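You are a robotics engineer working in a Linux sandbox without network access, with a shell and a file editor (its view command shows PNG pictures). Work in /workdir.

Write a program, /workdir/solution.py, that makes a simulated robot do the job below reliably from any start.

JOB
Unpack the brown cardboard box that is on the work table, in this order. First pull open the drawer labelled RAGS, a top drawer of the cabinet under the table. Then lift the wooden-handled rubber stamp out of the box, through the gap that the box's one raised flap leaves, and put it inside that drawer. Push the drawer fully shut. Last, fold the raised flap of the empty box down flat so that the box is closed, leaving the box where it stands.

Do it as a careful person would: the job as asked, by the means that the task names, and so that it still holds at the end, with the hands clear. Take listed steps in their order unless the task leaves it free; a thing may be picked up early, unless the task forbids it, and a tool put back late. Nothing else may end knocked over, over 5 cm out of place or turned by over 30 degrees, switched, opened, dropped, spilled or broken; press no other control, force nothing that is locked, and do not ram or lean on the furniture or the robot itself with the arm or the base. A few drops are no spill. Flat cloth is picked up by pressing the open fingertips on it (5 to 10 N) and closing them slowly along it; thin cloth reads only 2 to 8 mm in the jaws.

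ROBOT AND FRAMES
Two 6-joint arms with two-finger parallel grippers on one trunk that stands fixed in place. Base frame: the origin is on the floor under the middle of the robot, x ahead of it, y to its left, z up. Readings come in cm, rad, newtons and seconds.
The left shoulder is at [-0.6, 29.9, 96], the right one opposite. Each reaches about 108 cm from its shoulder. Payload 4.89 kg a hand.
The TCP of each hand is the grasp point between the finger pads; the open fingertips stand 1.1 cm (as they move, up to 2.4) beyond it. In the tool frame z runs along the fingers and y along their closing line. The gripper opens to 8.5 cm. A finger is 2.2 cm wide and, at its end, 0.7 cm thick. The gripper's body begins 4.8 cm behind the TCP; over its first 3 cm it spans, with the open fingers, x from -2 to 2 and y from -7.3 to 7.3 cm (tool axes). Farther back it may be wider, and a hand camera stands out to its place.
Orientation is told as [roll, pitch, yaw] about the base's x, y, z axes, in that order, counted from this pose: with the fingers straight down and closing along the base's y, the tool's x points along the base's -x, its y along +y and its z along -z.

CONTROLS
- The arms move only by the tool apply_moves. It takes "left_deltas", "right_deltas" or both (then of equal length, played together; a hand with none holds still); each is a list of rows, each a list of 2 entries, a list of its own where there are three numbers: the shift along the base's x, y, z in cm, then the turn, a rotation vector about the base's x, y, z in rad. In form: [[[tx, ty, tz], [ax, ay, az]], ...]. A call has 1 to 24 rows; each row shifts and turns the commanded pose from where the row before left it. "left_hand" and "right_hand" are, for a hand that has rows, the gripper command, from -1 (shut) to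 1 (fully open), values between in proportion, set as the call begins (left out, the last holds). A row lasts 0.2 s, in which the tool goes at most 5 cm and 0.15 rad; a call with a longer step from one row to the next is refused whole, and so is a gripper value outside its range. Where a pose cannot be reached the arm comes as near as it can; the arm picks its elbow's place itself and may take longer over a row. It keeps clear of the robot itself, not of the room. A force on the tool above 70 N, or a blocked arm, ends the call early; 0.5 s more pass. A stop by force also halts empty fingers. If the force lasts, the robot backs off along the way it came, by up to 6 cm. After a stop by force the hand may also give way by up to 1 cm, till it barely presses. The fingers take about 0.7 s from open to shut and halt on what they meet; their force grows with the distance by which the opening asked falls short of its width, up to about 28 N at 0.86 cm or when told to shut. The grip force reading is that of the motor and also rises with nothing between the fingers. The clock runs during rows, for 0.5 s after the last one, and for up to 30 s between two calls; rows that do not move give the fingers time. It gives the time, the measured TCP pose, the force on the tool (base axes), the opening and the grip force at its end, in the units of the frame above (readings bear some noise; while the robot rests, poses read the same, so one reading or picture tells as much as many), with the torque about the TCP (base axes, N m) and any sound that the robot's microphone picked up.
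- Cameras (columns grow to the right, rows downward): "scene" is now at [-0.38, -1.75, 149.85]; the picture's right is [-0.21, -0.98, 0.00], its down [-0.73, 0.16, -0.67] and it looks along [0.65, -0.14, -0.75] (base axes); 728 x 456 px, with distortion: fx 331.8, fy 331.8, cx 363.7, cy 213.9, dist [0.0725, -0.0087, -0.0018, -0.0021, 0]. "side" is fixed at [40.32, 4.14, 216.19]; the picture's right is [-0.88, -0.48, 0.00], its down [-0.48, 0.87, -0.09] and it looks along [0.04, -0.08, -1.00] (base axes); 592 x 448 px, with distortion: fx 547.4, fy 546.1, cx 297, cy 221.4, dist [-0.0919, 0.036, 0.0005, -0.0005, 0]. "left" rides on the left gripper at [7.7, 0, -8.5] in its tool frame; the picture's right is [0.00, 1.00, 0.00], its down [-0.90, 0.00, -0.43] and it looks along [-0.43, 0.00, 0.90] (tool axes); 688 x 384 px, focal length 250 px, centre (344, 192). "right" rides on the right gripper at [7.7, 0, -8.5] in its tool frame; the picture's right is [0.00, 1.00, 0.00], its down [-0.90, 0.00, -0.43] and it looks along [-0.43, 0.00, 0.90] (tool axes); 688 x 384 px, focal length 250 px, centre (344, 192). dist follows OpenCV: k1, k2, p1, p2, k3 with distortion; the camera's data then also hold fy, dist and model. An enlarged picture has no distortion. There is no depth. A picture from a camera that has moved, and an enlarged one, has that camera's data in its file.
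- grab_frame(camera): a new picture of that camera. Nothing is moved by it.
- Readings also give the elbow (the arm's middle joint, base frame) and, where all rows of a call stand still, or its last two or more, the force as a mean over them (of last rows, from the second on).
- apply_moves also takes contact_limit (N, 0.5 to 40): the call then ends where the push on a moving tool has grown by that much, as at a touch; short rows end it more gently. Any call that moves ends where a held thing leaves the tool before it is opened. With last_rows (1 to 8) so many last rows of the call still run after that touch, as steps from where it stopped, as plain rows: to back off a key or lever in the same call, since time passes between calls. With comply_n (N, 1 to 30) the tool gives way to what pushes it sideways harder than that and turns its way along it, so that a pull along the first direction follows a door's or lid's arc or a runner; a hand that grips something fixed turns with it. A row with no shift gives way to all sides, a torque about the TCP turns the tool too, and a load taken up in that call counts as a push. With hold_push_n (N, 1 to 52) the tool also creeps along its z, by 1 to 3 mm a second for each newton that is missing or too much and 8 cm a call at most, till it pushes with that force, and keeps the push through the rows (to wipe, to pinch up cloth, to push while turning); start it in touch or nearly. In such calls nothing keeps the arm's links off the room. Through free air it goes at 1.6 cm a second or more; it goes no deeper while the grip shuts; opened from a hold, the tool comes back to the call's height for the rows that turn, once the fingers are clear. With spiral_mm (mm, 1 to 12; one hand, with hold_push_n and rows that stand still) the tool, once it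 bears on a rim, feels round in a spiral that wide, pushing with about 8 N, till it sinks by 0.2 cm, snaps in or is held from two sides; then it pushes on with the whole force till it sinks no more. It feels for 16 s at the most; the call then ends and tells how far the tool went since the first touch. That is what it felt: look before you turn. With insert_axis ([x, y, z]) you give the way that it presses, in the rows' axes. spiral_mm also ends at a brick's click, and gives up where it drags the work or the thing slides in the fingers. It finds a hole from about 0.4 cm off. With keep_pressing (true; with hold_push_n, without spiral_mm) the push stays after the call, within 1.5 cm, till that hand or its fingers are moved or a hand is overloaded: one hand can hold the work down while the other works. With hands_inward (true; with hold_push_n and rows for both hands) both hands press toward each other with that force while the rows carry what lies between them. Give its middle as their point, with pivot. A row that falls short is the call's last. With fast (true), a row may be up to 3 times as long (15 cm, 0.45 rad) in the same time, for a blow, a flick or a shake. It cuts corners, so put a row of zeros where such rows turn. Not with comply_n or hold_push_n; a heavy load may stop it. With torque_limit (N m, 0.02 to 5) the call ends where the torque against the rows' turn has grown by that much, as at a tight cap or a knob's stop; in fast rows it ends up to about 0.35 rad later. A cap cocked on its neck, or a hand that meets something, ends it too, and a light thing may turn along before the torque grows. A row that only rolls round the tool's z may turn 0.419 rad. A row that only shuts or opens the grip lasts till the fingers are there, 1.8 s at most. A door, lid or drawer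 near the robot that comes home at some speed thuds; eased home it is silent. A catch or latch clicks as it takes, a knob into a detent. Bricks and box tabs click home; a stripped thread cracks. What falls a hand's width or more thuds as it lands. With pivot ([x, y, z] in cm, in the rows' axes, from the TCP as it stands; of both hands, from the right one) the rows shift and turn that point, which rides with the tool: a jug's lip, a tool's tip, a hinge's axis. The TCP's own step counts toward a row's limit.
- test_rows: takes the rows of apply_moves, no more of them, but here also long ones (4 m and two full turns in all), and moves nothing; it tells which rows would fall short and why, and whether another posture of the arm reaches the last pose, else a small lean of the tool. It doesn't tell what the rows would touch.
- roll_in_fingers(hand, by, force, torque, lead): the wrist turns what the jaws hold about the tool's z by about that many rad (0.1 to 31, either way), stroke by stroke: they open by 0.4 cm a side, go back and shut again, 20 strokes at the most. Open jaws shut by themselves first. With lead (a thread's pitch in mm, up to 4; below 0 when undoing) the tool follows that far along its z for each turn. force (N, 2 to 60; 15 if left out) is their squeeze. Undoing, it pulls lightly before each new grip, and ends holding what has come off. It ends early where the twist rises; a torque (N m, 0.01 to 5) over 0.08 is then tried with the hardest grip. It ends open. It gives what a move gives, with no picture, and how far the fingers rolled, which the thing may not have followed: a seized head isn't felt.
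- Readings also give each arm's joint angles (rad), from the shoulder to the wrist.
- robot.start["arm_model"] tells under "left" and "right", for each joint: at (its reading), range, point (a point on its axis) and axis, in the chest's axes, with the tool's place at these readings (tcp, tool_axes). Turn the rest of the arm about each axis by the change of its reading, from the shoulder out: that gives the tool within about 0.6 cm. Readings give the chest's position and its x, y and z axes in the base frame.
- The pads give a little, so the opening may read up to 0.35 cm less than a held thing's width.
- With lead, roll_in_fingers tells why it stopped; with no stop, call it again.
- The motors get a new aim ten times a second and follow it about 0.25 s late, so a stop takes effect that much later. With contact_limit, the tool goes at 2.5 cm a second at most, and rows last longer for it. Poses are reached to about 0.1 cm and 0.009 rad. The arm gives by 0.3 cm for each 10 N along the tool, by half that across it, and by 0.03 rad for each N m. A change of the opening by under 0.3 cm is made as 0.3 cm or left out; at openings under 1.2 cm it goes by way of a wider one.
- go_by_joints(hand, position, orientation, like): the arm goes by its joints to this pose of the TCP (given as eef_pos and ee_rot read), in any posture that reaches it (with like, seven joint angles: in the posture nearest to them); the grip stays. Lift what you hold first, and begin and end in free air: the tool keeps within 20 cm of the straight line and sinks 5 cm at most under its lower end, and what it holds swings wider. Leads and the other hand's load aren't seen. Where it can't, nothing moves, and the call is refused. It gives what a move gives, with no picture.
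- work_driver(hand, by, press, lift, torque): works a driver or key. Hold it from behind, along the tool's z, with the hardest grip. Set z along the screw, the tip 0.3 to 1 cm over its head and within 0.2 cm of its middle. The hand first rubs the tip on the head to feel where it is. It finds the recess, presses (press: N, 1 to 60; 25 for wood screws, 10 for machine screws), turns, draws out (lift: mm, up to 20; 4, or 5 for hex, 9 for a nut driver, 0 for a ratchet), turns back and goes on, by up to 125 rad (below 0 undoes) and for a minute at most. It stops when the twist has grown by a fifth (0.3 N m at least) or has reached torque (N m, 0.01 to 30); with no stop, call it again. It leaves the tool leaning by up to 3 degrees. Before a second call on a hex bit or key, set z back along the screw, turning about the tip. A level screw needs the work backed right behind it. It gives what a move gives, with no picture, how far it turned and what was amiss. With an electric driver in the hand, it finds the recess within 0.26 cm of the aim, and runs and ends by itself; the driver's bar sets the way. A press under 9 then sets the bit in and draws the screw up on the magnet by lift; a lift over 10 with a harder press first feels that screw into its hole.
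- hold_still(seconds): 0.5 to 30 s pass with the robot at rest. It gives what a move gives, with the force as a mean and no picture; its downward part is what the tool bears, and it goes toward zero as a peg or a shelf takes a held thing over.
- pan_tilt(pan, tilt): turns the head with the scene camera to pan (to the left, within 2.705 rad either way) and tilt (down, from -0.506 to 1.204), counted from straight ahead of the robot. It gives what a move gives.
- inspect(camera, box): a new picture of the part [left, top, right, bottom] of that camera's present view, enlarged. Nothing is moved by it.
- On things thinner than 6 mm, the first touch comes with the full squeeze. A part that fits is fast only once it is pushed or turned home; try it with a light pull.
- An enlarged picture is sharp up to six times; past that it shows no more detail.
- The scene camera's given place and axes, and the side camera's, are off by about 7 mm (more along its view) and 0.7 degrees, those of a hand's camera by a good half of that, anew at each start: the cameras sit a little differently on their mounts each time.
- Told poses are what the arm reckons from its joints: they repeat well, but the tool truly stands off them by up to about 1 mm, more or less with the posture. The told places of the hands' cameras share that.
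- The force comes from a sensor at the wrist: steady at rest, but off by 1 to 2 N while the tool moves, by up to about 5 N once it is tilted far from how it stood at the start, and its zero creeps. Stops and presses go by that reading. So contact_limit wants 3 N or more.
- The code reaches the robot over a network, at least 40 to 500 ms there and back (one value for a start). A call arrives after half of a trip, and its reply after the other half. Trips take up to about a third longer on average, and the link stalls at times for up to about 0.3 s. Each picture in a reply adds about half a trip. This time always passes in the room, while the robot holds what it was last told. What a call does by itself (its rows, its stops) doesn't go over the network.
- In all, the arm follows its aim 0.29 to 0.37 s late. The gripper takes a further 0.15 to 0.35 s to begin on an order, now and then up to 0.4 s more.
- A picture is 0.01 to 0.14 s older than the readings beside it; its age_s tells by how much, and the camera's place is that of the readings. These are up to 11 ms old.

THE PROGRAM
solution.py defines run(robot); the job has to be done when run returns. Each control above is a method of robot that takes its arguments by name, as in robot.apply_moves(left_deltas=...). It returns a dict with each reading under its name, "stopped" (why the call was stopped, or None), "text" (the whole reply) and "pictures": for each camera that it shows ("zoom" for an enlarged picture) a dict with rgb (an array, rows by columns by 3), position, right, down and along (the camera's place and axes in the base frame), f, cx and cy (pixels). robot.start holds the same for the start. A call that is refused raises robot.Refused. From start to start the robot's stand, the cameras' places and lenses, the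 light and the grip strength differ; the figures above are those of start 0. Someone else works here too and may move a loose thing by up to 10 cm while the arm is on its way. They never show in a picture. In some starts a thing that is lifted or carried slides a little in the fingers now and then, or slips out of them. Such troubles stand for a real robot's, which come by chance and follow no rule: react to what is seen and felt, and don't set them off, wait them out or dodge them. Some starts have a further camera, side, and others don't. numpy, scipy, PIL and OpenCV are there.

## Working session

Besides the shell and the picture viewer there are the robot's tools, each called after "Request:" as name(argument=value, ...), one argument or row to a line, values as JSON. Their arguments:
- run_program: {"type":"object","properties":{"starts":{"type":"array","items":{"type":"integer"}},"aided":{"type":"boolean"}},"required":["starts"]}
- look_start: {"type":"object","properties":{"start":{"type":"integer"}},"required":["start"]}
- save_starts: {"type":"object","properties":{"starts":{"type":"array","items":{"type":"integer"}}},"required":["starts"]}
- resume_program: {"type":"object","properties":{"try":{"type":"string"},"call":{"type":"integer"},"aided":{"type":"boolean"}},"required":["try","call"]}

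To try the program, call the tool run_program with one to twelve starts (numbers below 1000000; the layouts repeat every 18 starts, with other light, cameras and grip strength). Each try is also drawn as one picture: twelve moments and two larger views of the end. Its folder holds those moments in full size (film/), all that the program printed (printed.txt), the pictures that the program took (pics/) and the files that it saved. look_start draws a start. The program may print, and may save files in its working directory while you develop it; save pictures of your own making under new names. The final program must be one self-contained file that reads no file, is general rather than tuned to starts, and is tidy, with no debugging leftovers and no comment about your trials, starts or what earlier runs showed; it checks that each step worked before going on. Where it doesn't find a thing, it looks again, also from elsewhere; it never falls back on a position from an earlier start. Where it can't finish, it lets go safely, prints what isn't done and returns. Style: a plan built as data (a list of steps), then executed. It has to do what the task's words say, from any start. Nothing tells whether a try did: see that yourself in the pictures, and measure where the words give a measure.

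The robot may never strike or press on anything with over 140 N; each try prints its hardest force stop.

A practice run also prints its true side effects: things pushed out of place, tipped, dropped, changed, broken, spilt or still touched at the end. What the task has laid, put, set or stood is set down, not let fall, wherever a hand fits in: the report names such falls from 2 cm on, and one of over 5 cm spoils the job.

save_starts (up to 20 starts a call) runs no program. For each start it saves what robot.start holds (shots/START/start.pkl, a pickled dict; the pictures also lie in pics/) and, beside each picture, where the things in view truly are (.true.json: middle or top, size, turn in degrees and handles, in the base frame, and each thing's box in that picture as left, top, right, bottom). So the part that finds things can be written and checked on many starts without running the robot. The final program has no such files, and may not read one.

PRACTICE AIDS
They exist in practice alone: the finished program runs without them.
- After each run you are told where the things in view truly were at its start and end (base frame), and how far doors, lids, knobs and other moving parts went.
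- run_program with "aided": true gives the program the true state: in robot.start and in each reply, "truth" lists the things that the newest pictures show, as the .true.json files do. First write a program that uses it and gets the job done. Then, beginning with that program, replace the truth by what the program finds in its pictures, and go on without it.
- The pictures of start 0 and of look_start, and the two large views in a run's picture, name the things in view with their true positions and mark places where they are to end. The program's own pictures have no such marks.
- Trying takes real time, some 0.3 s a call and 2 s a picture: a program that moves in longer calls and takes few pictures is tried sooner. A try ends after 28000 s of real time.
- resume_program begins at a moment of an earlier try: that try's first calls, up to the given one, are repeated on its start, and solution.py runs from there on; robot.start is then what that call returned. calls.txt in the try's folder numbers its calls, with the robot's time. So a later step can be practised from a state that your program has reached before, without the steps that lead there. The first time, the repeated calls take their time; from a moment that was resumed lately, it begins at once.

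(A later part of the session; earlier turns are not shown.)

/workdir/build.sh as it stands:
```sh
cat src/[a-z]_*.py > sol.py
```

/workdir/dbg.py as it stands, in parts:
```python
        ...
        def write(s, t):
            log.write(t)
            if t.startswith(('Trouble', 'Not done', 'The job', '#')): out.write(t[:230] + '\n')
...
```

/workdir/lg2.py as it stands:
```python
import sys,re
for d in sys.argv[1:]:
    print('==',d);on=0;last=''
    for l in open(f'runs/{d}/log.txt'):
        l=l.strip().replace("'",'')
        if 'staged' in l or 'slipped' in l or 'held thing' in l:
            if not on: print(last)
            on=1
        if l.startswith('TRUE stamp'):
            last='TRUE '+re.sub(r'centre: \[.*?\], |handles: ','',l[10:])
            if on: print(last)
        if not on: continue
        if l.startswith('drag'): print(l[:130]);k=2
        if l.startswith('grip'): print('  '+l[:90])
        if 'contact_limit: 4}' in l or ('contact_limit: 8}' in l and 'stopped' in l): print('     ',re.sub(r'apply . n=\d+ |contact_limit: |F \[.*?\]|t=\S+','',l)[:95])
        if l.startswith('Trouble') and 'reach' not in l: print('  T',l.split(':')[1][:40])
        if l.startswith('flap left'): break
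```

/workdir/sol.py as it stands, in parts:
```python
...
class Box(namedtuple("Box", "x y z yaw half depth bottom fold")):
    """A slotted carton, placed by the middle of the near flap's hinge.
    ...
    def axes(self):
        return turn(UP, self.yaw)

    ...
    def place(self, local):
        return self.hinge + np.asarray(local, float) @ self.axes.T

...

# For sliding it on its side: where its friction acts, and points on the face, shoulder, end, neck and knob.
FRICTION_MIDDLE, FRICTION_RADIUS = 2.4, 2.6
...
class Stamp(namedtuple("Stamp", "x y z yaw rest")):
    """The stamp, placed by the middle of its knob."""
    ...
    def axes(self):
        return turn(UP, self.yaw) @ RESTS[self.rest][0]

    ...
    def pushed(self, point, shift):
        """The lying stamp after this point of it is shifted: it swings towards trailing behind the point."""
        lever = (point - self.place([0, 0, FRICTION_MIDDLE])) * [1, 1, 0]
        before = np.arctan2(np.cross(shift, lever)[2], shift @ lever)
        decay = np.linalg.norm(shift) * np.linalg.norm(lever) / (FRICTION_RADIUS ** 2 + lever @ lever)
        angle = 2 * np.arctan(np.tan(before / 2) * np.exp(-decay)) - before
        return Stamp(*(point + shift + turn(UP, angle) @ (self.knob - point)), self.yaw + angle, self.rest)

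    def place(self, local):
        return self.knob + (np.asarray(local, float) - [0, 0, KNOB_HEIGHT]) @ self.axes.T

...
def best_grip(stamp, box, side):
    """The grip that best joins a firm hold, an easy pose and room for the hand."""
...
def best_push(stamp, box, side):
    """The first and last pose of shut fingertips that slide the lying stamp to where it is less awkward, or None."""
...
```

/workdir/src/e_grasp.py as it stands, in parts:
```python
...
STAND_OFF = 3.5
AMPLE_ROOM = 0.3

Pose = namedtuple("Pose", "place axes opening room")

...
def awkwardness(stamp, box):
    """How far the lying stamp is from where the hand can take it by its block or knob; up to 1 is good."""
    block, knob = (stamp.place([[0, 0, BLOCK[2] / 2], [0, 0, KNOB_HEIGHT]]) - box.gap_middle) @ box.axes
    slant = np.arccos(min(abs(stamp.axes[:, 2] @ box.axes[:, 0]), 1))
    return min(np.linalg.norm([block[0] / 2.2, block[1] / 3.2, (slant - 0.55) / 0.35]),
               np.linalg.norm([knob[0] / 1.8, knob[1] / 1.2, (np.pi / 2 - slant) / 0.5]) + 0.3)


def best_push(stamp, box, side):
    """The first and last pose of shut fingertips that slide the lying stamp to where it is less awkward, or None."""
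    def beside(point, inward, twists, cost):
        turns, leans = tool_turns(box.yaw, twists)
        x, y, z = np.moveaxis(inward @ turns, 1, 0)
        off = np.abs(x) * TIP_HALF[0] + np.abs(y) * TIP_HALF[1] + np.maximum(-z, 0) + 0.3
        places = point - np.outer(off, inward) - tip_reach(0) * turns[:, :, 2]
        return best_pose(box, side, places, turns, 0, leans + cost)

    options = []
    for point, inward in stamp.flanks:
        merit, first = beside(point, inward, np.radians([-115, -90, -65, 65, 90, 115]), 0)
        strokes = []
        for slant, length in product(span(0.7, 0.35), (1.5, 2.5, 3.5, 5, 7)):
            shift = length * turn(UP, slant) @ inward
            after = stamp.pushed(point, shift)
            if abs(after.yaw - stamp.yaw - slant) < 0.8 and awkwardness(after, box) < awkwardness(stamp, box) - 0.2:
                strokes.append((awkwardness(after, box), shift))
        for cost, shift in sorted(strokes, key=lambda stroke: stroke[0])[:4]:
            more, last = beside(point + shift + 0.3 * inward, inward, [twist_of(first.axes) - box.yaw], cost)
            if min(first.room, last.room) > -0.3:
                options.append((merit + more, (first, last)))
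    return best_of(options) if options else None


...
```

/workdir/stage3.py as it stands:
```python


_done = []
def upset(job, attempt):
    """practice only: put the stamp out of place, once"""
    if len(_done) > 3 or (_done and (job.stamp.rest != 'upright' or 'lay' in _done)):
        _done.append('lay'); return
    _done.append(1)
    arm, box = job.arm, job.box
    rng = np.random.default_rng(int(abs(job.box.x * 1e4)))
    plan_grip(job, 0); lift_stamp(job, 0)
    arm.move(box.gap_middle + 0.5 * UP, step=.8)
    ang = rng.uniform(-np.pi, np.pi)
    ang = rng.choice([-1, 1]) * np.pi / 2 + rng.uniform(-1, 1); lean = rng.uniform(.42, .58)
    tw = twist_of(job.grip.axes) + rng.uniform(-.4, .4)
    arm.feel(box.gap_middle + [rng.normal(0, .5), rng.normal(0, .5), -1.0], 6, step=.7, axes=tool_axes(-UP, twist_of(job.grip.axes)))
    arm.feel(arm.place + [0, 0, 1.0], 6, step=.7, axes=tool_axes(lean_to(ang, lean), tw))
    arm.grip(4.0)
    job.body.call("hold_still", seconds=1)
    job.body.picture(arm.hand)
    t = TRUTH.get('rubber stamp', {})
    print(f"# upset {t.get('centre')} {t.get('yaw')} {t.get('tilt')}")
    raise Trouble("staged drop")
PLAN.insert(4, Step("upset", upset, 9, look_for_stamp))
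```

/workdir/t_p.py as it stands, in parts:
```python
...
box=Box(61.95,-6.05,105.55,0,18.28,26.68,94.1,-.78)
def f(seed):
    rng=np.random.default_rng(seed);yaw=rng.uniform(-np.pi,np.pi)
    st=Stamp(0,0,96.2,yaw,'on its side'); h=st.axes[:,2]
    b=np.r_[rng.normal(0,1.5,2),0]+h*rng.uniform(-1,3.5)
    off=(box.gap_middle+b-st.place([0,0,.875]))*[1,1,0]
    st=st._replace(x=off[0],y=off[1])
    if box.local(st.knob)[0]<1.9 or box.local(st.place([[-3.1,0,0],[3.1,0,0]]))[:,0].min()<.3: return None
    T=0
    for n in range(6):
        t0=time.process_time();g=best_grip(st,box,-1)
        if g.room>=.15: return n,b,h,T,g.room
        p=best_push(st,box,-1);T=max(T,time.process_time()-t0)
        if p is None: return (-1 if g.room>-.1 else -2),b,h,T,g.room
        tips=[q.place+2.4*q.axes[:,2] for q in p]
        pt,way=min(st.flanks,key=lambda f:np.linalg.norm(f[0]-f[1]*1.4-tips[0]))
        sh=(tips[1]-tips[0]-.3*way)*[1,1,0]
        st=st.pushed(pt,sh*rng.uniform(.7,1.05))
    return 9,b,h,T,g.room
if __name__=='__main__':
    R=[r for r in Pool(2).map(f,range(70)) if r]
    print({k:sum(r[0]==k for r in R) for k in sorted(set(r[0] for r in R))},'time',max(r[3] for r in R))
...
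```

Request:
run_program(
  starts=[16,17,18,19,20,21],
  aided=true,
)

```text
start 16: the program ran to its end; ended at 491 s after 183 calls; force stops 0; side effects: none; picture: runs/037_start16/film.png
truly, at the start (base frame, cm): rag drawer middle [74.4, -4.5, 80.0], slid to 0.0 (shut 0.0, open 40.0); rubber stamp middle [74.0, -6.0, 98.5], turned 0.0 degrees; cardboard box front flap middle [66.1, -6.0, 112.2], turned to 6.0 degrees (shut -90.0, open 60.0)
truly, at the end (base frame, cm): rag drawer middle [74.4, -4.5, 80.0], slid to 0.0 (shut 0.0, open 40.0); rubber stamp middle [71.6, -1.9, 77.3], turned -57.0 degrees; cardboard box front flap middle [74.5, -6.1, 105.7], turned to -90.0 degrees (shut -90.0, open 60.0)
truly, parts that move: rag drawer slides from 0 (shut) to 400 (open) mm: 0 at the start, 0 to 218.6 on the way, 0 at the end; cardboard box front flap turns from -90 (shut) to 60 (open) degrees: 6 at the start, -90 to 60 on the way, -90 at the end; cardboard box left flap turns from -90 (shut) to 60 (open) degrees: -90 at the start, -90 to -90 on the way, -90 at the end; cardboard box right flap turns from -90 (shut) to 60 (open) degrees: -90 at the start, -90 to -90 on the way, -90 at the end; cardboard box back flap turns from -90 (shut) to 60 (open) degrees: -90 at the start, -90 to -90 on the way, -90 at the end; card drawer slides from 0 (shut) to 400 (open) mm: 0 at the start, 0 to 0 on the way, 0 at the end; kitchen scale tare button slides from 0 (shut) to 2 (open) mm: -0 at the start, -0 to -0 on the way, -0 at the end
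# upset [74.5, -1.1, 96.2] -26.0 89
Trouble trying to upset: staged drop
Trouble trying to get at the stamp: the flap was in the way
Trouble trying to get at the stamp: the stamp lay out of the hand's reach
Trouble trying to get at the stamp: the stamp lay out of the hand's reach
Trouble trying to get at the stamp: the stamp lay out of the hand's reach
Trouble trying to get at the stamp: the stamp lay out of the hand's reach
The job is done.

start 17: the program ran to its end; ended at 537 s after 230 calls; force stops 0; side effects: none; picture: runs/037_start17/film.png
truly, at the start (base frame, cm): rag drawer middle [74.4, 5.5, 80.0], slid to 0.0 (shut 0.0, open 40.0); rubber stamp middle [74.0, 4.0, 98.5], turned 0.0 degrees; cardboard box front flap middle [66.1, 4.0, 112.2], turned to 6.0 degrees (shut -90.0, open 60.0)
truly, at the end (base frame, cm): rag drawer middle [52.4, 5.5, 80.0], slid to 21.93 (shut 0.0, open 40.0); rubber stamp middle [69.4, 15.6, 96.2], turned 23.0 degrees; rag drawer top [62.1, 5.5, 75.7], turned 0.0 degrees; cardboard box front flap middle [62.2, 4.0, 110.4], turned to 44.7 degrees (shut -90.0, open 60.0)
truly, parts that move: rag drawer slides from 0 (shut) to 400 (open) mm: 0 at the start, 0 to 219.3 on the way, 219.3 at the end; cardboard box front flap turns from -90 (shut) to 60 (open) degrees: 6 at the start, 6 to 44.7 on the way, 44.7 at the end; cardboard box left flap turns from -90 (shut) to 60 (open) degrees: -90 at the start, -90 to -90 on the way, -90 at the end; cardboard box right flap turns from -90 (shut) to 60 (open) degrees: -90 at the start, -90 to -90 on the way, -90 at the end; cardboard box back flap turns from -90 (shut) to 60 (open) degrees: -90 at the start, -90 to -90 on the way, -90 at the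 end; card drawer slides from 0 (shut) to 400 (open) mm: 0 at the start, 0 to 0 on the way, 0 at the end
# upset [72.9, 4.3, 98.5] 5.0 0
Trouble trying to upset: staged drop
# upset [74.0, 6.7, 98.5] -6.0 0
Trouble trying to upset: staged drop
# upset [69.9, 10.2, 96.2] 11.0 89
Trouble trying to upset: staged drop
Trouble trying to get at the stamp: the stamp lay out of the hand's reach
Trouble trying to find the stamp: the stamp is not in sight
Trouble trying to find the stamp: the stamp is not in sight
Trouble trying to find the stamp: the stamp is not in sight
Trouble trying to get at the stamp: the stamp lay out of the hand's reach
Trouble trying to find the stamp: the stamp is not in sight
Trouble trying to get at the stamp: the stamp lay out of the hand's reach
Trouble trying to find the stamp: the stamp is not in sight
Trouble trying to find the stamp: the stamp is not in sight
Trouble trying to find the stamp: the stamp is not in sight
Trouble trying to find the stamp: the stamp is not in sight
Trouble trying to find the stamp: the stamp is not in sight
Not done:

start 18: the program ran to its end; ended at 321 s after 130 calls; force stops 0; side effects: none; picture: runs/037_start18/film.png
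truly, at the start (base frame, cm): rag drawer middle [69.4, -4.5, 80.0], slid to 0.0 (shut 0.0, open 40.0); rubber stamp middle [69.0, -6.0, 98.5], turned 0.0 degrees; cardboard box front flap middle [61.1, -6.0, 112.2], turned to 6.0 degrees (shut -90.0, open 60.0); cardboard box left flap middle [75.0, 5.6, 105.2], turned to -90.0 degrees (shut -90.0, open 60.0)
truly, at the end (base frame, cm): rag drawer middle [69.4, -4.5, 80.0], slid to 0.0 (shut 0.0, open 40.0); rubber stamp middle [64.0, -8.8, 77.3], turned -57.0 degrees; cardboard box front flap middle [68.3, -6.0, 105.7], turned to -90.0 degrees (shut -90.0, open 60.0)
truly, parts that move: rag drawer slides from 0 (shut) to 400 (open) mm: 0 at the start, 0 to 219.2 on the way, 0 at the end; cardboard box front flap turns from -90 (shut) to 60 (open) degrees: 6 at the start, -90 to 40.9 on the way, -90 at the end; cardboard box left flap turns from -90 (shut) to 60 (open) degrees: -90 at the start, -90 to -90 on the way, -90 at the end; cardboard box right flap turns from -90 (shut) to 60 (open) degrees: -90 at the start, -90 to -90 on the way, -90 at the end; cardboard box back flap turns from -90 (shut) to 60 (open) degrees: -90 at the start, -90 to -90 on the way, -90 at the end; card drawer slides from 0 (shut) to 400 (open) mm: 0 at the start, 0 to 0 on the way, 0 at the end
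# upset [67.6, -12.6, 96.2] -27.0 89
Trouble trying to upset: staged drop
Trouble trying to find the stamp: the stamp is not in sight
Trouble trying to get at the stamp: the stamp lay out of the hand's reach
The job is done.

start 19: the program ran to its end; ended at 485 s after 197 calls; force stops 0; side effects: none; picture: runs/037_start19/film.png
truly, at the start (base frame, cm): rag drawer middle [64.4, -4.5, 80.0], slid to 0.0 (shut 0.0, open 40.0); rubber stamp middle [64.0, -6.0, 98.5], turned 0.0 degrees; cardboard box front flap middle [56.1, -6.0, 112.2], turned to 6.0 degrees (shut -90.0, open 60.0); cardboard box left flap middle [70.0, 5.6, 105.2], turned to -90.0 degrees (shut -90.0, open 60.0)
truly, at the end (base frame, cm): rag drawer middle [64.4, -4.5, 80.0], slid to 0.0 (shut 0.0, open 40.0); rubber stamp middle [56.9, -4.6, 77.3], turned 122.0 degrees; cardboard box front flap middle [63.3, -6.0, 105.7], turned to -90.0 degrees (shut -90.0, open 60.0)
truly, parts that move: rag drawer slides from 0 (shut) to 400 (open) mm: 0 at the start, 0 to 219.1 on the way, 0 at the end; cardboard box front flap turns from -90 (shut) to 60 (open) degrees: 6 at the start, -90 to 42.8 on the way, -90 at the end; cardboard box left flap turns from -90 (shut) to 60 (open) degrees: -90 at the start, -90 to -90 on the way, -90 at the end; cardboard box right flap turns from -90 (shut) to 60 (open) degrees: -90 at the start, -90 to -90 on the way, -90 at the end; cardboard box back flap turns from -90 (shut) to 60 (open) degrees: -90 at the start, -90 to -90 on the way, -90 at the end; card drawer slides from 0 (shut) to 400 (open) mm: 0 at the start, 0 to 0 on the way, 0 at the end; kitchen scale tare button slides from 0 (shut) to 2 (open) mm: -0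 at the start, -0 to -0 on the way, -0 at the end
# upset [63.7, -5.2, 98.5] -4.0 0
Trouble trying to upset: staged drop
# upset [61.1, -5.3, 98.5] -1.0 0
Trouble trying to upset: staged drop
# upset [65.0, -0.4, 96.2] -7.0 89
Trouble trying to upset: staged drop
Trouble trying to get at the stamp: the flap was in the way
Trouble trying to get at the stamp: the stamp lay out of the hand's reach
Trouble trying to get at the stamp: the stamp lay out of the hand's reach
The job is done.

start 20: the program ran to its end; ended at 840 s after 345 calls; force stops 0; side effects: stamp was dropped, not set down; rubber stamp was let fall 5 cm into its place; picture: runs/037_start20/film.png
truly, at the start (base frame, cm): rag drawer middle [74.4, -4.5, 80.0], slid to 0.0 (shut 0.0, open 40.0); rubber stamp middle [74.0, -6.0, 98.5], turned 0.0 degrees; cardboard box front flap middle [66.1, -6.0, 112.2], turned to 6.0 degrees (shut -90.0, open 60.0)
truly, at the end (base frame, cm): rag drawer middle [52.5, -4.5, 80.0], slid to 21.88 (shut 0.0, open 40.0); rubber stamp middle [70.0, -15.4, 96.2], turned -29.0 degrees; rag drawer top [62.1, -4.5, 75.7], turned 0.0 degrees; cardboard box front flap middle [62.3, -6.0, 110.5], turned to 42.9 degrees (shut -90.0, open 60.0)
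truly, parts that move: rag drawer slides from 0 (shut) to 400 (open) mm: 0 at the start, 0 to 218.8 on the way, 218.8 at the end; cardboard box front flap turns from -90 (shut) to 60 (open) degrees: 6 at the start, 6 to 42.9 on the way, 42.9 at the end; cardboard box left flap turns from -90 (shut) to 60 (open) degrees: -90 at the start, -90 to -90 on the way, -90 at the end; cardboard box right flap turns from -90 (shut) to 60 (open) degrees: -90 at the start, -90 to -90 on the way, -90 at the end; cardboard box back flap turns from -90 (shut) to 60 (open) degrees: -90 at the start, -90 to -90 on the way, -90 at the end; card drawer slides from 0 (shut) to 400 (open) mm: 0 at the start, 0 to 0 on the way, 0 at the end
# upset [70.9, -13.3, 96.2] -13.0 89
Trouble trying to upset: staged drop
Trouble trying to find the stamp: the stamp is not in sight
Trouble trying to get at the stamp: the flap was in the way
Trouble trying to find the stamp: the stamp is not in sight
Trouble trying to get at the stamp: the stamp lay out of the hand's reach
Trouble trying to find the stamp: the stamp is not in sight
Trouble trying to find the stamp: the stamp is not in sight
Trouble trying to find the stamp: the stamp is not in sight
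Trouble trying to get at the stamp: the stamp lay out of the hand's reach
Trouble trying to find the stamp: the stamp is not in sight
Trouble trying to find the stamp: the stamp is not in sight
Trouble trying to find the stamp: the stamp is not in sight
Trouble trying to get at the stamp: the hand has no room
Trouble trying to find the stamp: the stamp is not in sight
Trouble trying to find the stamp: the stamp is not in sight
Trouble trying to find the stamp: the stamp is not in sight
Trouble trying to get at the stamp: the hand has no room
Trouble trying to find the stamp: the stamp is not in sight
Trouble trying to find the stamp: the stamp is not in sight
Trouble trying to find the stamp: the stamp is not in sight
Trouble trying to get at the stamp: the hand has no room
Trouble trying to find the stamp: the stamp is not in sight
Trouble trying to find the stamp: the stamp is not in sight
Trouble trying to find the stamp: the stamp is not in sight
Trouble trying to get at the stamp: the hand has no room
Trouble trying to find the stamp: the stamp is not in sight
Trouble trying to find the stamp: the stamp is not in sight
Trouble trying to find the stamp: the stamp is not in sight
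Trouble trying to get at the stamp: the hand has no room
Not done:

start 21: the program ran to its end; ended at 655 s after 276 calls; force stops 0; side effects: stamp was dropped, not set down; rubber stamp was let fall 7 cm into its place; picture: runs/037_start21/film.png
truly, at the start (base frame, cm): rag drawer middle [74.4, 5.5, 80.0], slid to 0.0 (shut 0.0, open 40.0); rubber stamp middle [74.0, 4.0, 98.5], turned 0.0 degrees; cardboard box front flap middle [66.1, 4.0, 112.2], turned to 6.0 degrees (shut -90.0, open 60.0)
truly, at the end (base frame, cm): rag drawer middle [52.5, 5.5, 80.0], slid to 21.9 (shut 0.0, open 40.0); rubber stamp middle [77.2, 12.4, 96.2], turned -35.0 degrees; rag drawer top [62.1, 5.5, 75.7], turned 0.0 degrees; cardboard box front flap middle [62.3, 4.0, 110.5], turned to 43.5 degrees (shut -90.0, open 60.0)
truly, parts that move: rag drawer slides from 0 (shut) to 400 (open) mm: 0 at the start, 0 to 219 on the way, 219 at the end; cardboard box front flap turns from -90 (shut) to 60 (open) degrees: 6 at the start, 5.9 to 43.5 on the way, 43.5 at the end; cardboard box left flap turns from -90 (shut) to 60 (open) degrees: -90 at the start, -90 to -90 on the way, -90 at the end; cardboard box right flap turns from -90 (shut) to 60 (open) degrees: -90 at the start, -90 to -90 on the way, -90 at the end; cardboard box back flap turns from -90 (shut) to 60 (open) degrees: -90 at the start, -90 to -90 on the way, -90 at the end; card drawer slides from 0 (shut) to 400 (open) mm: 0 at the start, 0 to 0 on the way, 0 at the end
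# upset [72.3, 5.0, 98.5] 7.0 0
Trouble trying to upset: staged drop
# upset [74.7, 4.6, 98.5] 9.0 0
Trouble trying to upset: staged drop
# upset [72.9, 3.2, 98.5] -2.0 0
Trouble trying to upset: staged drop
# upset [76.0, 10.9, 96.2] -14.0 89
Trouble trying to upset: staged drop
Trouble trying to find the stamp: the stamp is not in sight
Trouble trying to get at the stamp: the flap was in the way
Trouble trying to find the stamp: the stamp is not in sight
Trouble trying to get at the stamp: the stamp lay out of the hand's reach
Trouble trying to find the stamp: the stamp is not in sight
Trouble trying to get at the stamp: the stamp lay out of the hand's reach
Trouble trying to find the stamp: the stamp is not in sight
Trouble trying to get at the stamp: the hand has no room
Trouble trying to find the stamp: the stamp is not in sight
Trouble trying to get at the stamp: the hand has no room
Trouble trying to find the stamp: the stamp is not in sight
Trouble trying to get at the stamp: the hand has no room
Trouble trying to find the stamp: the stamp is not in sight
Trouble trying to get at the stamp: the hand has no room
Trouble trying to find the stamp: the stamp is not in sight
Trouble trying to get at the stamp: the hand has no room
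Not done:
```

```bash
cd /workdir; for s in 17 20 21; do python lg2.py 037_start$s | grep -v "not in sight" | awk '/tilt: 89/{on=1} on' | cut -c1-120 | head -12; echo; done
```

```text
TRUE {yaw: 11.0, tilt: 89, [[69.5, 12.3, 96.2]]}
  T  staged drop
  grip [[72.27, 7.22, 97.36], [-0.03, 0.33, -0.94]] -2.17 3.9 -0.43
drag [[73.59, 5.34, 98.43], [0.03, -0.0, -1.0], [73.5, 7.73, 98.39], [0.04, 0.17, -0.98]] -1.58 0.35
       {4} at [73.52, 5.35, 98.4] [0.031, -0.003, -1.578]  op 0.0
TRUE {yaw: 22.0, tilt: 89, [[68.5, 13.8, 96.2]]}
  grip [[68.58, 7.78, 97.85], [-0.11, 0.42, -0.9]] -2.70 4.6 -2.06
drag [[73.74, 7.53, 99.01], [0.04, 0.12, -0.99], [73.62, 8.67, 98.8], [0.04, 0.42, -0.91]] -1.58 0.27
       {4} at [73.76, 7.53, 98.98] [0.038, 0.124, -1.578]  op 0.0
TRUE {yaw: 23.0, tilt: 89, [[68.5, 15.2, 96.2]]}
  grip [[69.86, 14.14, 96.95], [-0.11, 0.53, -0.84]] -1.44 5.5 -2.90
drag [[73.35, 8.2, 98.9], [0.0, 0.33, -0.95], [73.24, 10.59, 98.67], [0.0, 0.53, -0.85]] -1.58 0.35

TRUE {yaw: -13.0, tilt: 89, [[70.4, -15.4, 96.2]]}
  T  staged drop
  grip [[70.28, -9.71, 98.3], [-0.12, -0.32, -0.94]] 2.58 4.6 -2.10
  T  the flap was in the way
  grip [[71.16, -14.92, 97.59], [-0.12, -0.53, -0.84]] 1.53 5.5 -1.66
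drag [[73.82, -8.73, 99.33], [0.03, -0.0, -1.0], [73.95, -10.12, 99.3], [0.03, -0.17, -0.98]] -1.58 0.40
       {4} at [73.8, -8.78, 99.56] [0.033, 0.002, -1.576]  op 0.0 stopped in row 11 (right hand): the
TRUE {yaw: -21.0, tilt: 89, [[69.7, -16.6, 96.2]]}
  grip [[68.95, -10.22, 98.16], [-0.12, -0.42, -0.9]] 2.58 4.6 -2.04
drag [[74.04, -10.06, 99.29], [0.07, -0.17, -0.98], [73.87, -11.31, 99.1], [0.07, -0.42, -0.9]] 1.57 0.30
       {4} at [74.02, -10.04, 99.29] [-0.071, 0.18, 1.562]  op 0.0
TRUE {yaw: -29.0, tilt: 89, [[69.0, -17.4, 96.2]]}

TRUE {yaw: -14.0, tilt: 89, [[76.5, 13.0, 96.2]]}
  T  staged drop
  grip [[75.35, 11.91, 97.47], [0.03, 0.33, -0.94]] -1.54 6.3 -2.33
  T  the flap was in the way
  grip [[75.19, 11.9, 97.26], [0.12, 0.42, -0.9]] -1.64 6.3 -1.46
drag [[72.76, 6.23, 99.24], [-0.07, 0.0, -1.0], [72.71, 7.63, 99.2], [-0.07, 0.17, -0.98]] -1.57 0.40
       {4} at [72.79, 6.3, 99.16] [-0.073, -0.005, -1.569]  op 0.0
TRUE {yaw: -24.0, tilt: 89, [[77.4, 13.7, 96.2]]}
  grip [[76.07, 12.88, 97.28], [0.17, 0.53, -0.83]] -1.43 6.3 -1.99
drag [[72.59, 7.47, 99.21], [-0.12, 0.12, -0.99], [72.76, 8.58, 99.01], [-0.07, 0.42, -0.9]] -1.57 0.18
       {4} at [72.68, 7.46, 99.18] [-0.12, 0.126, -1.578]  op 0.0
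TRUE {yaw: -35.0, tilt: 89, [[78.5, 14.2, 96.2]]}
```

```bash
cd /workdir; python - <<'EOF'
def sub(f,a,b):
    s=open(f).read(); assert a in s,(f,a); open(f,'w').write(s.replace(a,b))
e='src/e_grasp.py'
sub(e,'''    options = []
    for point, inward in stamp.flanks:
''','''    def astray(lying):
        return np.linalg.norm((lying.place([0, 0, FRICTION_MIDDLE]) - box.gap_middle)[:2])

    def better(after):
        return awkwardness(after, box) < awkwardness(stamp, box) - 0.2 and astray(after) < max(astray(stamp), ASTRAY)

    options = []
    for point, inward in stamp.flanks:
''')
sub(e,'''< 0.8 and awkwardness(after, box) < awkwardness(stamp, box) - 0.2:
                strokes.append((awkwardness(after, box), shift))''','''< 0.8 and better(after):
                strokes.append((WEIGHT * awkwardness(after, box), shift))''')
sub(e,'AMPLE_ROOM = 0.3\n','AMPLE_ROOM = 0.3\nASTRAY, WEIGHT = 4.0, 2\n')
s=open('t_p.py').read()
s=s.replace('rng.uniform(-1,3.5)','rng.uniform(0,4.5)').replace('rng.normal(0,1.5,2)','rng.normal(0,1.2,2)').replace('g.room>=.15:','g.room>=.15-.04*(n+1):').replace('range(70)','range(90)')
open('t_p.py','w').write(s)
EOF
sh build.sh; for b in "sol.ASTRAY=99;sol.WEIGHT=1" "sol.ASTRAY=4;sol.WEIGHT=2" ; do echo $b; OMP_NUM_THREADS=1 timeout 280 python t_p.py "$b" > /tmp/o.txt; head -1 /tmp/o.txt; done; grep -v "^-1" /tmp/o.txt | tail -n +2
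```

```text
sol.ASTRAY=99;sol.WEIGHT=1
{-2: 7, -1: 13, 0: 15, 1: 16, 2: 13, 3: 2} time 1.998502479999999
sol.ASTRAY=4;sol.WEIGHT=2
{-2: 7, -1: 13, 0: 15, 1: 21, 2: 6, 3: 4} time 2.0231580999999963
-2 [-1.6  6. ] [-0.  1.] -2.41
-2 [ 3.9 -2.9] [ 0.8 -0.6] -0.51
-2 [3.7 1.8] [1.  0.2] -0.39
-2 [-1.3  5.3] [-0.1  1. ] -2.05
-2 [ 3.6 -4.1] [ 0.4 -0.9] -1.88
-2 [5.1 2.3] [0.9 0.3] -1.25
-2 [1.3 5.7] [0. 1.] -2.13
```

```bash
cd /workdir; cat > t_q.py <<'EOF'
from sol import *
import sol,sys
exec(sys.argv[1])
np.set_printoptions(precision=2,suppress=True)
C=[(66.9,4,1,[69.5,12.3],[69.9,10.2]),(66.9,-6,-1,[70.4,-15.4],[70.9,-13.3]),(66.9,4,1,[76.5,13.0],[76.0,10.9]),(61.9,-6,-1,[60.6+6.4,-14.5-1.5],[67.2,-13.8])]
for x,y,side,k,c in C:
    box=Box(x,y,105.65,0,18.25,26.6,94.3,-.78);d=np.subtract(k,c)
    st=Stamp(*k,96.2,np.arctan2(d[1],d[0])+np.pi/2,'on its side')
    print('--',(st.place([0,0,.875])-box.gap_middle)[:2],st.axes[:2,2])
    for n in range(5):
        g=best_grip(st,box,side)
        if g.room>=.11-.04*n: print('  grip',g.room.round(2));break
        p=best_push(st,box,side)
        if p is None: print('  none',g.room.round(2));break
        tips=[q.place+2.4*q.axes[:,2] for q in p]
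        pt,way=min(st.flanks,key=lambda f:np.linalg.norm(f[0]-f[1]*1.4-tips[0]))
        st=st.pushed(pt,(tips[1]-tips[0]-.3*way)*[1,1,0])
        print('  push',(tips[0]-box.gap_middle)[:2],(tips[1]-tips[0])[:2],p[0].axes[:,2],round(p[0].room,2),'->',(st.place([0,0,.875])-box.gap_middle)[:2],st.axes[:2,2])
EOF
OMP_NUM_THREADS=1 python t_q.py pass
```

```text
-- [-2.89  3.12] [-0.19  0.98]
  push [-1.33  6.16] [ 1.05 -5.51] [-0.12  0.42 -0.9 ] 0.15 -> [-2.24 -0.48] [0.53 0.85]
  grip 0.14
-- [-1.75 -4.27] [-0.23 -0.97]
  push [-0.35 -7.44] [-0.69  7.46] [-0.03 -0.53 -0.85] 0.14 -> [-2.71  0.55] [ 0.76 -0.65]
  push [-2.37 -3.18] [1.92 0.37] [-0.24 -0.03 -0.97] 0.18 -> [-1.86  0.13] [ 0.91 -0.4 ]
  push [-3.34  3.07] [ 1.74 -0.77] [-0.32  0.12 -0.94] 0.22 -> [-0.89 -0.45] [ 0.8  -0.59]
  grip 0.22
-- [1.9  3.87] [0.23 0.97]
  push [0.5  7.04] [ 0.67 -7.56] [ 0.03  0.53 -0.85] 0.13 -> [ 2.83 -1.03] [-0.76  0.65]
  push [2.48 2.7 ] [-1.95 -0.4 ] [ 0.24  0.12 -0.96] 0.24 -> [ 1.96 -0.62] [-0.92  0.39]
  push [ 3.47 -3.54] [-2.26  1.9 ] [ 0.32 -0.12 -0.94] 0.26 -> [0.52 1.09] [-0.8  0.6]
  grip 0.13
-- [-0.9  -4.75] [-0.09 -1.  ]
  push [ 0.95 -7.63] [-1.74  7.43] [ 0.07 -0.53 -0.85] -0.03 -> [-2.5   0.01] [ 0.85 -0.53]
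  grip 0.1
```

```bash
cd /workdir; python - <<'EOF'
def sub(f,a,b):
    s=open(f).read(); assert a in s,(f,a); open(f,'w').write(s.replace(a,b))
e='src/e_grasp.py'
sub(e,'ASTRAY, WEIGHT = 4.0, 2\n','')
sub(e,'''    def astray(lying):
        return np.linalg.norm((lying.place([0, 0, FRICTION_MIDDLE]) - box.gap_middle)[:2])

    def better(after):
        return awkwardness(after, box) < awkwardness(stamp, box) - 0.2 and astray(after) < max(astray(stamp), ASTRAY)
''','''    def better(after):
        """Less awkward, and not farther under the lid."""
        was, now = (np.linalg.norm((s.place([0, 0, FRICTION_MIDDLE]) - box.gap_middle)[:2]) for s in (stamp, after))
        return awkwardness(after, box) < awkwardness(stamp, box) - 0.2 and now < max(was, box.gap_half - 1)
''')
sub(e,'WEIGHT * awkwardness','2 * awkwardness')
EOF
sh build.sh; cat sol.py stage3.py dbg.py > solution.py
```

```text
(no output)
```

Request:
run_program(
  starts=[17,20,21,22,23],
  aided=true,
)

```text
start 17: the program ran to its end; ended at 435 s after 188 calls; force stops 0; side effects: none; picture: runs/038_start17/film.png
truly, at the start (base frame, cm): rag drawer middle [74.4, 5.5, 80.0], slid to 0.0 (shut 0.0, open 40.0); rubber stamp middle [74.0, 4.0, 98.5], turned 0.0 degrees; cardboard box front flap middle [66.1, 4.0, 112.2], turned to 6.0 degrees (shut -90.0, open 60.0)
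truly, at the end (base frame, cm): rag drawer middle [52.5, 5.5, 80.0], slid to 21.91 (shut 0.0, open 40.0); rubber stamp middle [81.7, 6.0, 96.2], turned -73.0 degrees; rag drawer top [62.1, 5.5, 75.7], turned 0.0 degrees; cardboard box front flap middle [61.2, 4.2, 109.0], turned to 60.0 degrees (shut -90.0, open 60.0)
truly, parts that move: rag drawer slides from 0 (shut) to 400 (open) mm: 0 at the start, 0 to 219.1 on the way, 219.1 at the end; cardboard box front flap turns from -90 (shut) to 60 (open) degrees: 6 at the start, 6 to 60 on the way, 60 at the end; cardboard box left flap turns from -90 (shut) to 60 (open) degrees: -90 at the start, -90 to -90 on the way, -90 at the end; cardboard box right flap turns from -90 (shut) to 60 (open) degrees: -90 at the start, -90 to -90 on the way, -90 at the end; cardboard box back flap turns from -90 (shut) to 60 (open) degrees: -90 at the start, -90 to -90 on the way, -90 at the end; card drawer slides from 0 (shut) to 400 (open) mm: 0 at the start, 0 to 0 on the way, 0 at the end
# upset [72.6, 2.9, 98.5] 3.0 0
Trouble trying to upset: staged drop
# upset [78.2, -1.4, 96.7] 27.0 88
Trouble trying to upset: staged drop
Trouble trying to get at the stamp: the flap was in the way
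Trouble trying to get at the stamp: the stamp lay out of the hand's reach
Trouble trying to set the stamp down in the drawer: stopped in row 5 (left hand): the held thing left the tool; the commanded pose is now the measured one
Trouble trying to get at the stamp: the hand has no room
Trouble trying to get at the stamp: the hand has no room
Trouble trying to get at the stamp: the hand has no room
Trouble trying to get at the stamp: the hand has no room
Trouble trying to get at the stamp: the hand has no room
Trouble trying to get at the stamp: the hand has no room
Trouble trying to get at the stamp: the hand has no room
Trouble trying to get at the stamp: the hand has no room
Not done:

start 20: the program ran to its end; ended at 469 s after 198 calls; force stops 0; side effects: none; picture: runs/038_start20/film.png
truly, at the start (base frame, cm): rag drawer middle [74.4, -4.5, 80.0], slid to 0.0 (shut 0.0, open 40.0); rubber stamp middle [74.0, -6.0, 98.5], turned 0.0 degrees; cardboard box front flap middle [66.1, -6.0, 112.2], turned to 6.0 degrees (shut -90.0, open 60.0)
truly, at the end (base frame, cm): rag drawer middle [74.4, -4.5, 80.0], slid to 0.0 (shut 0.0, open 40.0); rubber stamp middle [74.4, -5.9, 77.4], turned 124.0 degrees; cardboard box front flap middle [74.1, -5.9, 105.7], turned to -90.0 degrees (shut -90.0, open 60.0)
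truly, parts that move: rag drawer slides from 0 (shut) to 400 (open) mm: 0 at the start, 0 to 219 on the way, 0 at the end; cardboard box front flap turns from -90 (shut) to 60 (open) degrees: 6 at the start, -90 to 60 on the way, -90 at the end; cardboard box left flap turns from -90 (shut) to 60 (open) degrees: -90 at the start, -90 to -90 on the way, -90 at the end; cardboard box right flap turns from -90 (shut) to 60 (open) degrees: -90 at the start, -90 to -89.9 on the way, -90 at the end; cardboard box back flap turns from -90 (shut) to 60 (open) degrees: -90 at the start, -90 to -90 on the way, -90 at the end; card drawer slides from 0 (shut) to 400 (open) mm: 0 at the start, 0 to 0 on the way, 0 at the end; kitchen scale tare button slides from 0 (shut) to 2 (open) mm: -0 at the start, -0 to -0 on the way, -0 at the end
# upset [72.4, -8.4, 98.5] 22.0 0
Trouble trying to upset: staged drop
Trouble trying to upset: stopped in row 4 (right hand): the held thing left the tool; the commanded pose is now the measured one
Trouble trying to upset: the flap was in the way
# upset [72.3, -9.4, 98.5] 22.0 0
Trouble trying to upset: staged drop
Trouble trying to set the stamp down in the drawer: stopped in row 6 (right hand): the held thing left the tool; the commanded pose is now the measured one
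Trouble trying to find the stamp: the stamp is not in sight
Trouble trying to get at the stamp: the stamp lay out of the hand's reach
The job is done.

start 21: the program ran to its end; ended at 403 s after 173 calls; force stops 0; side effects: stamp was dropped, not set down; rubber stamp was let fall 7 cm into its place; picture: runs/038_start21/film.png
truly, at the start (base frame, cm): rag drawer middle [74.4, 5.5, 80.0], slid to 0.0 (shut 0.0, open 40.0); rubber stamp middle [74.0, 4.0, 98.5], turned 0.0 degrees; cardboard box front flap middle [66.1, 4.0, 112.2], turned to 6.0 degrees (shut -90.0, open 60.0)
truly, at the end (base frame, cm): rag drawer middle [52.5, 5.5, 80.0], slid to 21.85 (shut 0.0, open 40.0); rubber stamp middle [74.7, 11.0, 96.2], turned -18.0 degrees; rag drawer top [62.2, 5.5, 75.7], turned 0.0 degrees; cardboard box front flap middle [62.0, 4.0, 110.2], turned to 46.7 degrees (shut -90.0, open 60.0)
truly, parts that move: rag drawer slides from 0 (shut) to 400 (open) mm: 0 at the start, 0 to 218.5 on the way, 218.5 at the end; cardboard box front flap turns from -90 (shut) to 60 (open) degrees: 6 at the start, 6 to 46.7 on the way, 46.7 at the end; cardboard box left flap turns from -90 (shut) to 60 (open) degrees: -90 at the start, -90 to -90 on the way, -90 at the end; cardboard box right flap turns from -90 (shut) to 60 (open) degrees: -90 at the start, -90 to -90 on the way, -90 at the end; cardboard box back flap turns from -90 (shut) to 60 (open) degrees: -90 at the start, -90 to -90 on the way, -90 at the end; card drawer slides from 0 (shut) to 400 (open) mm: 0 at the start, 0 to 0 on the way, 0 at the end
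# upset [74.9, 11.1, 96.2] -19.0 89
Trouble trying to upset: staged drop
Trouble trying to find the stamp: the stamp is not in sight
Trouble trying to get at the stamp: the flap was in the way
Trouble trying to find the stamp: the stamp is not in sight
Trouble trying to get at the stamp: the stamp lay out of the hand's reach
Trouble trying to get at the stamp: the stamp lay out of the hand's reach
Trouble trying to get at the stamp: the stamp lay out of the hand's reach
Trouble trying to get at the stamp: the stamp lay out of the hand's reach
Trouble trying to get at the stamp: the stamp lay out of the hand's reach
Trouble trying to get at the stamp: the stamp lay out of the hand's reach
Trouble trying to get at the stamp: the stamp lay out of the hand's reach
Not done:

start 22: the program ran to its end; ended at 336 s after 147 calls; force stops 0; side effects: none; picture: runs/038_start22/film.png
truly, at the start (base frame, cm): rag drawer middle [69.4, -4.5, 80.0], slid to 0.0 (shut 0.0, open 40.0); rubber stamp middle [69.0, -6.0, 98.5], turned 0.0 degrees; cardboard box front flap middle [61.1, -6.0, 112.2], turned to 6.0 degrees (shut -90.0, open 60.0)
truly, at the end (base frame, cm): rag drawer middle [69.4, -4.5, 80.0], slid to 0.0 (shut 0.0, open 40.0); rubber stamp middle [63.9, -5.0, 79.6], turned -25.0 degrees; cardboard box front flap middle [68.4, -6.0, 105.7], turned to -90.0 degrees (shut -90.0, open 60.0)
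truly, parts that move: rag drawer slides from 0 (shut) to 400 (open) mm: 0 at the start, 0 to 219.3 on the way, 0 at the end; cardboard box front flap turns from -90 (shut) to 60 (open) degrees: 6 at the start, -90 to 44.4 on the way, -90 at the end; cardboard box left flap turns from -90 (shut) to 60 (open) degrees: -90 at the start, -90 to -90 on the way, -90 at the end; cardboard box right flap turns from -90 (shut) to 60 (open) degrees: -90 at the start, -90 to -90 on the way, -90 at the end; cardboard box back flap turns from -90 (shut) to 60 (open) degrees: -90 at the start, -90 to -90 on the way, -90 at the end; card drawer slides from 0 (shut) to 400 (open) mm: 0 at the start, 0 to 0 on the way, 0 at the end; kitchen scale tare button slides from 0 (shut) to 2 (open) mm: -0 at the start, -0 to -0 on the way, -0 at the end
# upset [67.3, -5.8, 98.5] -14.0 0
Trouble trying to upset: staged drop
Trouble trying to upset: the stamp has slipped out of the fingers
Trouble trying to upset: the hand met something on its way to the stamp
Trouble trying to upset: the flap was in the way
The job is done.

start 23: the program ran to its end; ended at 287 s after 120 calls; force stops 0; side effects: none; picture: runs/038_start23/film.png
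truly, at the start (base frame, cm): rag drawer middle [64.4, -4.5, 80.0], slid to 0.0 (shut 0.0, open 40.0); rubber stamp middle [64.0, -6.0, 98.5], turned 0.0 degrees; cardboard box front flap middle [56.1, -6.0, 112.2], turned to 6.0 degrees (shut -90.0, open 60.0); cardboard box right flap middle [70.0, -17.6, 105.2], turned to -90.0 degrees (shut -90.0, open 60.0); cardboard box left flap middle [70.0, 5.6, 105.2], turned to -90.0 degrees (shut -90.0, open 60.0)
truly, at the end (base frame, cm): rag drawer middle [64.4, -4.5, 80.0], slid to 0.0 (shut 0.0, open 40.0); rubber stamp middle [58.7, -7.9, 77.3], turned -56.0 degrees; cardboard box front flap middle [63.0, -5.9, 105.7], turned to -90.0 degrees (shut -90.0, open 60.0)
truly, parts that move: rag drawer slides from 0 (shut) to 400 (open) mm: 0 at the start, 0 to 218.9 on the way, 0 at the end; cardboard box front flap turns from -90 (shut) to 60 (open) degrees: 6 at the start, -90 to 44.7 on the way, -90 at the end; cardboard box right flap turns from -90 (shut) to 60 (open) degrees: -90 at the start, -90 to -90 on the way, -90 at the end; cardboard box left flap turns from -90 (shut) to 60 (open) degrees: -90 at the start, -90 to -90 on the way, -90 at the end; cardboard box back flap turns from -90 (shut) to 60 (open) degrees: -90 at the start, -90 to -90 on the way, -90 at the end; card drawer slides from 0 (shut) to 400 (open) mm: 0 at the start, 0 to 0 on the way, 0 at the end
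# upset [61.0, -10.7, 96.2] -36.0 89
Trouble trying to upset: staged drop
Trouble trying to get at the stamp: the flap was in the way
The job is done.
```

```bash
cd /workdir; python lg2.py 038_start21 | grep -v "not in sight" | cut -c1-125 | head -16;  python lg2.py 038_start17 | grep -v "not in sight" | cut -c1-125 | sed -n '5,20p'; grep -h -B4 "held thing left" runs/038_start{17,20}/log.txt | grep "t=" | sed -E "s/apply . //; s/'//g; s/contact_limit/cl/; s/right_hand/h/" | cut -c1-120
```

```text
== 038_start21
TRUE {yaw: -19.0, tilt: 89, [[75.6, 13.1, 96.2]]}
  T  staged drop
  grip [[74.43, 12.14, 97.38], [-0.03, 0.33, -0.94]] -1.65 6.3 -2.83
  T  the flap was in the way
  grip [[75.49, 11.95, 97.16], [0.12, 0.42, -0.9]] -1.64 3.9 -1.53
drag [[76.1, 9.23, 98.68], [0.32, 0.41, -0.85], [74.58, 4.99, 99.0], [0.17, -0.0, -0.98]] -1.57 -0.12
       {4} at [75.54, 8.44, 100.26] [0.36, 0.421, -1.494]  op 0.0 stopped in row 8 (left hand): the f
TRUE {yaw: -19.0, tilt: 89, [[75.5, 13.1, 96.2]]}
  grip [[70.41, 6.99, 98.49], [-0.33, 0.03, -0.94]] -1.75 4.1 -0.54
drag [[73.3, 10.26, 98.37], [0.0, 0.53, -0.85], [73.78, 8.06, 98.66], [0.07, 0.24, -0.97]] -1.57 -0.04
       {4} at [73.28, 9.68, 99.26] [-0.004, 0.557, -1.574]  op 0.0 stopped in row 10 (left hand): the
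TRUE {yaw: -19.0, tilt: 89, [[75.5, 13.0, 96.2]]}
  grip [[70.68, 6.53, 98.39], [-0.32, 0.12, -0.94]] -1.95 4.6 -0.48
drag [[73.41, 10.08, 98.37], [-0.0, 0.53, -0.85], [74.16, 7.13, 98.7], [0.12, 0.12, -0.99]] -1.57 -0.01
       {4} at [73.43, 9.0, 100.31] [0.0, 0.562, -1.567]  op 0.0 stopped in row 7 (left hand): the for
       {4} at [72.54, 3.08, 101.05] [-0.114, -0.045, -1.966]  op 4.75
TRUE {yaw: 27.0, tilt: 88, [[79.2, -3.3, 96.7]]}
  T  staged drop
TRUE {yaw: 27.0, tilt: 89, [[79.2, -3.4, 96.2]]}
  grip [[77.32, 2.24, 98.11], [0.32, -0.18, -0.93]] -2.39 4.6 -1.02
  T  the flap was in the way
  grip [[78.01, 2.63, 97.98], [0.42, -0.17, -0.89]] -2.39 4.6 -0.68
drag [[75.47, -1.01, 98.87], [0.23, -0.42, -0.88], [74.71, 5.45, 99.13], [0.17, -0.0, -0.98]] 1.56 -0.03
       {4} at [75.55, -1.02, 98.83] [-0.267, 0.431, 1.491]  op 0.0
TRUE {yaw: -18.0, tilt: 89, [[75.5, 1.9, 96.2]]}
  grip [[74.73, 3.13, 97.55], [0.17, -0.12, -0.98]] -2.19 5.5 0.09
       {4} at [74.75, 3.01, 97.51] [0.211, -0.007, -2.189]  op 5.53
  T  stopped in row 5 (left hand)
TRUE {yaw: -73.0, tilt: 89, [[83.8, 6.6, 96.2]]}
  grip [[81.31, 5.2, 101.96], [0.53, -0.04, -0.85]] -2.81 3.9 -2.81
  T  the hand has no room
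  t=252.9 n=7 {left_hand: -1.0} at [74.75, 3.01, 97.54] [0.211, -0.007, -2.189] F [-0.3, 0.9, 0.2] op 3.08 
  t=254.2 n=3 {cl: 8} at [74.59, 3.29, 98.52] [0.211, -0.007, -2.18] F [0.4, 0.4, -0.7] op 3.08 
  t=257.1 n=11 {cl: 8} at [73.33, 2.03, 103.22] [0.002, 0.009, -1.578] F [0.2, 0.5, -1.3] op 3.08 
  t=262.2 n=22 {cl: 8} at [73.36, 1.97, 113.82] [0.005, -0.003, -1.57] F [0.5, 0.9, -0.4] op 3.08 
  t=264.0 n=6 {} at [72.58, 2.01, 124.61] [0.262, -0.005, -1.571] F [0.2, 1.1, -0.5] op 0.0 stopped in row 5 (left hand)
  t=119.1 n=7 {h: -1.0} at [72.64, -8.6, 101.08] [0.129, 0.007, 1.531] F [-0.1, 0.2, 0.1] op 3.07 
  t=120.2 n=2 {cl: 8} at [72.76, -8.64, 101.98] [0.12, 0.005, 1.531] F [-0.5, 0.5, -1.2] op 3.07 
  t=122.2 n=6 {cl: 8} at [73.46, -6.39, 103.41] [-0.002, -0.005, 1.562] F [-0.6, -0.3, -1.0] op 3.07 
  t=127.3 n=22 {cl: 8} at [73.49, -6.39, 114.0] [0.006, 0.004, 1.571] F [0.0, 0.2, -0.7] op 3.07 
  t=128.6 n=11 {} at [73.5, -6.39, 111.64] [0.006, 0.004, 1.571] F [-0.4, 0.0, -0.1] op 0.0 stopped in row 4 (right hand
  t=241.9 n=7 {h: -1.0} at [72.7, -9.63, 101.79] [0.189, 0.103, 1.644] F [0.4, 0.6, -0.5] op 3.07 
  t=243.2 n=2 {cl: 8} at [72.84, -9.36, 102.76] [0.18, 0.114, 1.642] F [-0.3, 0.5, -1.2] op 3.07 
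  t=245.3 n=7 {cl: 8} at [74.0, -6.21, 103.43] [0.004, -0.003, 1.574] F [-0.7, 0.3, -0.9] op 3.07 
  t=250.5 n=22 {cl: 8} at [74.06, -6.24, 114.0] [0.003, -0.004, 1.565] F [-0.8, 0.2, -0.6] op 3.07 
  t=252.5 n=6 {} at [73.0, -6.24, 128.3] [-0.351, 0.007, 1.566] F [-0.9, 0.0, 0.7] op 0.0 stopped in row 6 (right hand):
```

```bash
cd /workdir; grep -n "def drag\|def best_drag\|def hook\|def best_hook" -A22 runs/020_start0/solution.py | cut -c1-150 | head -60; grep -n "grab_frame" runs/038_start21/calls.txt | sed -n '22,34p' | tr '\n' ' '; grep -n "^drag" -B3 runs/038_start21/log.txt | head -5 | cut -c1-100
```

```text
706:def best_drag(stamp, box, side):
707-    """The first and last pose of shut fingertips that press on the stamp's handle and draw it under the gap."""
708-    by_block = stamp.rest != "upright" and abs(stamp.axes[:, 2] @ box.axes[:, 0]) > 0.7
709-    wanted = (box.gap_middle - (stamp.block_tops[0] if by_block else stamp.knob)) * [1, 1, 0]
710-    parts = [(stamp.knob, KNOB_RADIUS)] + [(stamp.place([0, 0, 3.5]), 0.95)] * (stamp.rest != "upright")
711-    options = []
712-    for (centre, radius), twist in product(parts, np.radians([-115, -90, -65, 65, 90, 115])):
713-        turns, leans = tool_turns(box.yaw, [twist])
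714-
715-        def press(share):
716-            places = centre + share * wanted - (radius + tip_reach(0)) * turns[:, :, 2]
717-            room = room_to_come_in(partial(room_in_box, box, side), places, turns, 0)
718-            merits = merit(room, 2 * leans + 0.3 * radius - 3 * share)
719-            best = merits.argmax()
720-            return merits[best], Grip(places[best], turns[best], 0, room[best])
721-
722-        first, last = press(0), max(map(press, (1, 0.75, 0.5, 0.25)), key=lambda option: option[0])
723-        options.append((2 * first[0] + last[0], first[1], last[1]))
724-    return max(options, key=lambda option: option[0])[1:]
725-
726-
727-def gap_shift(stamp, grip, axes, box):
728-    """How far off the gap's middle the tool has to rise, turned to axes, for the held stamp to pass."""
70:70 149.2 s grab_frame 72:72 152.8 s grab_frame 75:75 159.6 s grab_frame 77:77 161.4 s grab_frame 79:79 170.7 s grab_frame 81:81 173.9 s grab_frame 89:89 196.8 s grab_frame 91:91 198.7 s grab_frame 93:93 205.4 s grab_frame 95:95 209.0 s grab_frame 103:103 230.4 s grab_frame 105:105 232.2 s grab_frame 107:107 238.9 s grab_frame 106-   pic 28 grab_frame {'camera': 'left'}
107-stamp [75.72, 13.3, 95.93, 2.8] on its side 0.34
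108-grip [[75.49, 11.95, 97.16], [0.12, 0.42, -0.9]] -1.64 3.9 -1.53
109:drag [[76.1, 9.23, 98.68], [0.32, 0.41, -0.85], [74.58, 4.99, 99.0], [0.17, -0.0, -0.98]] -1.57 
--
```

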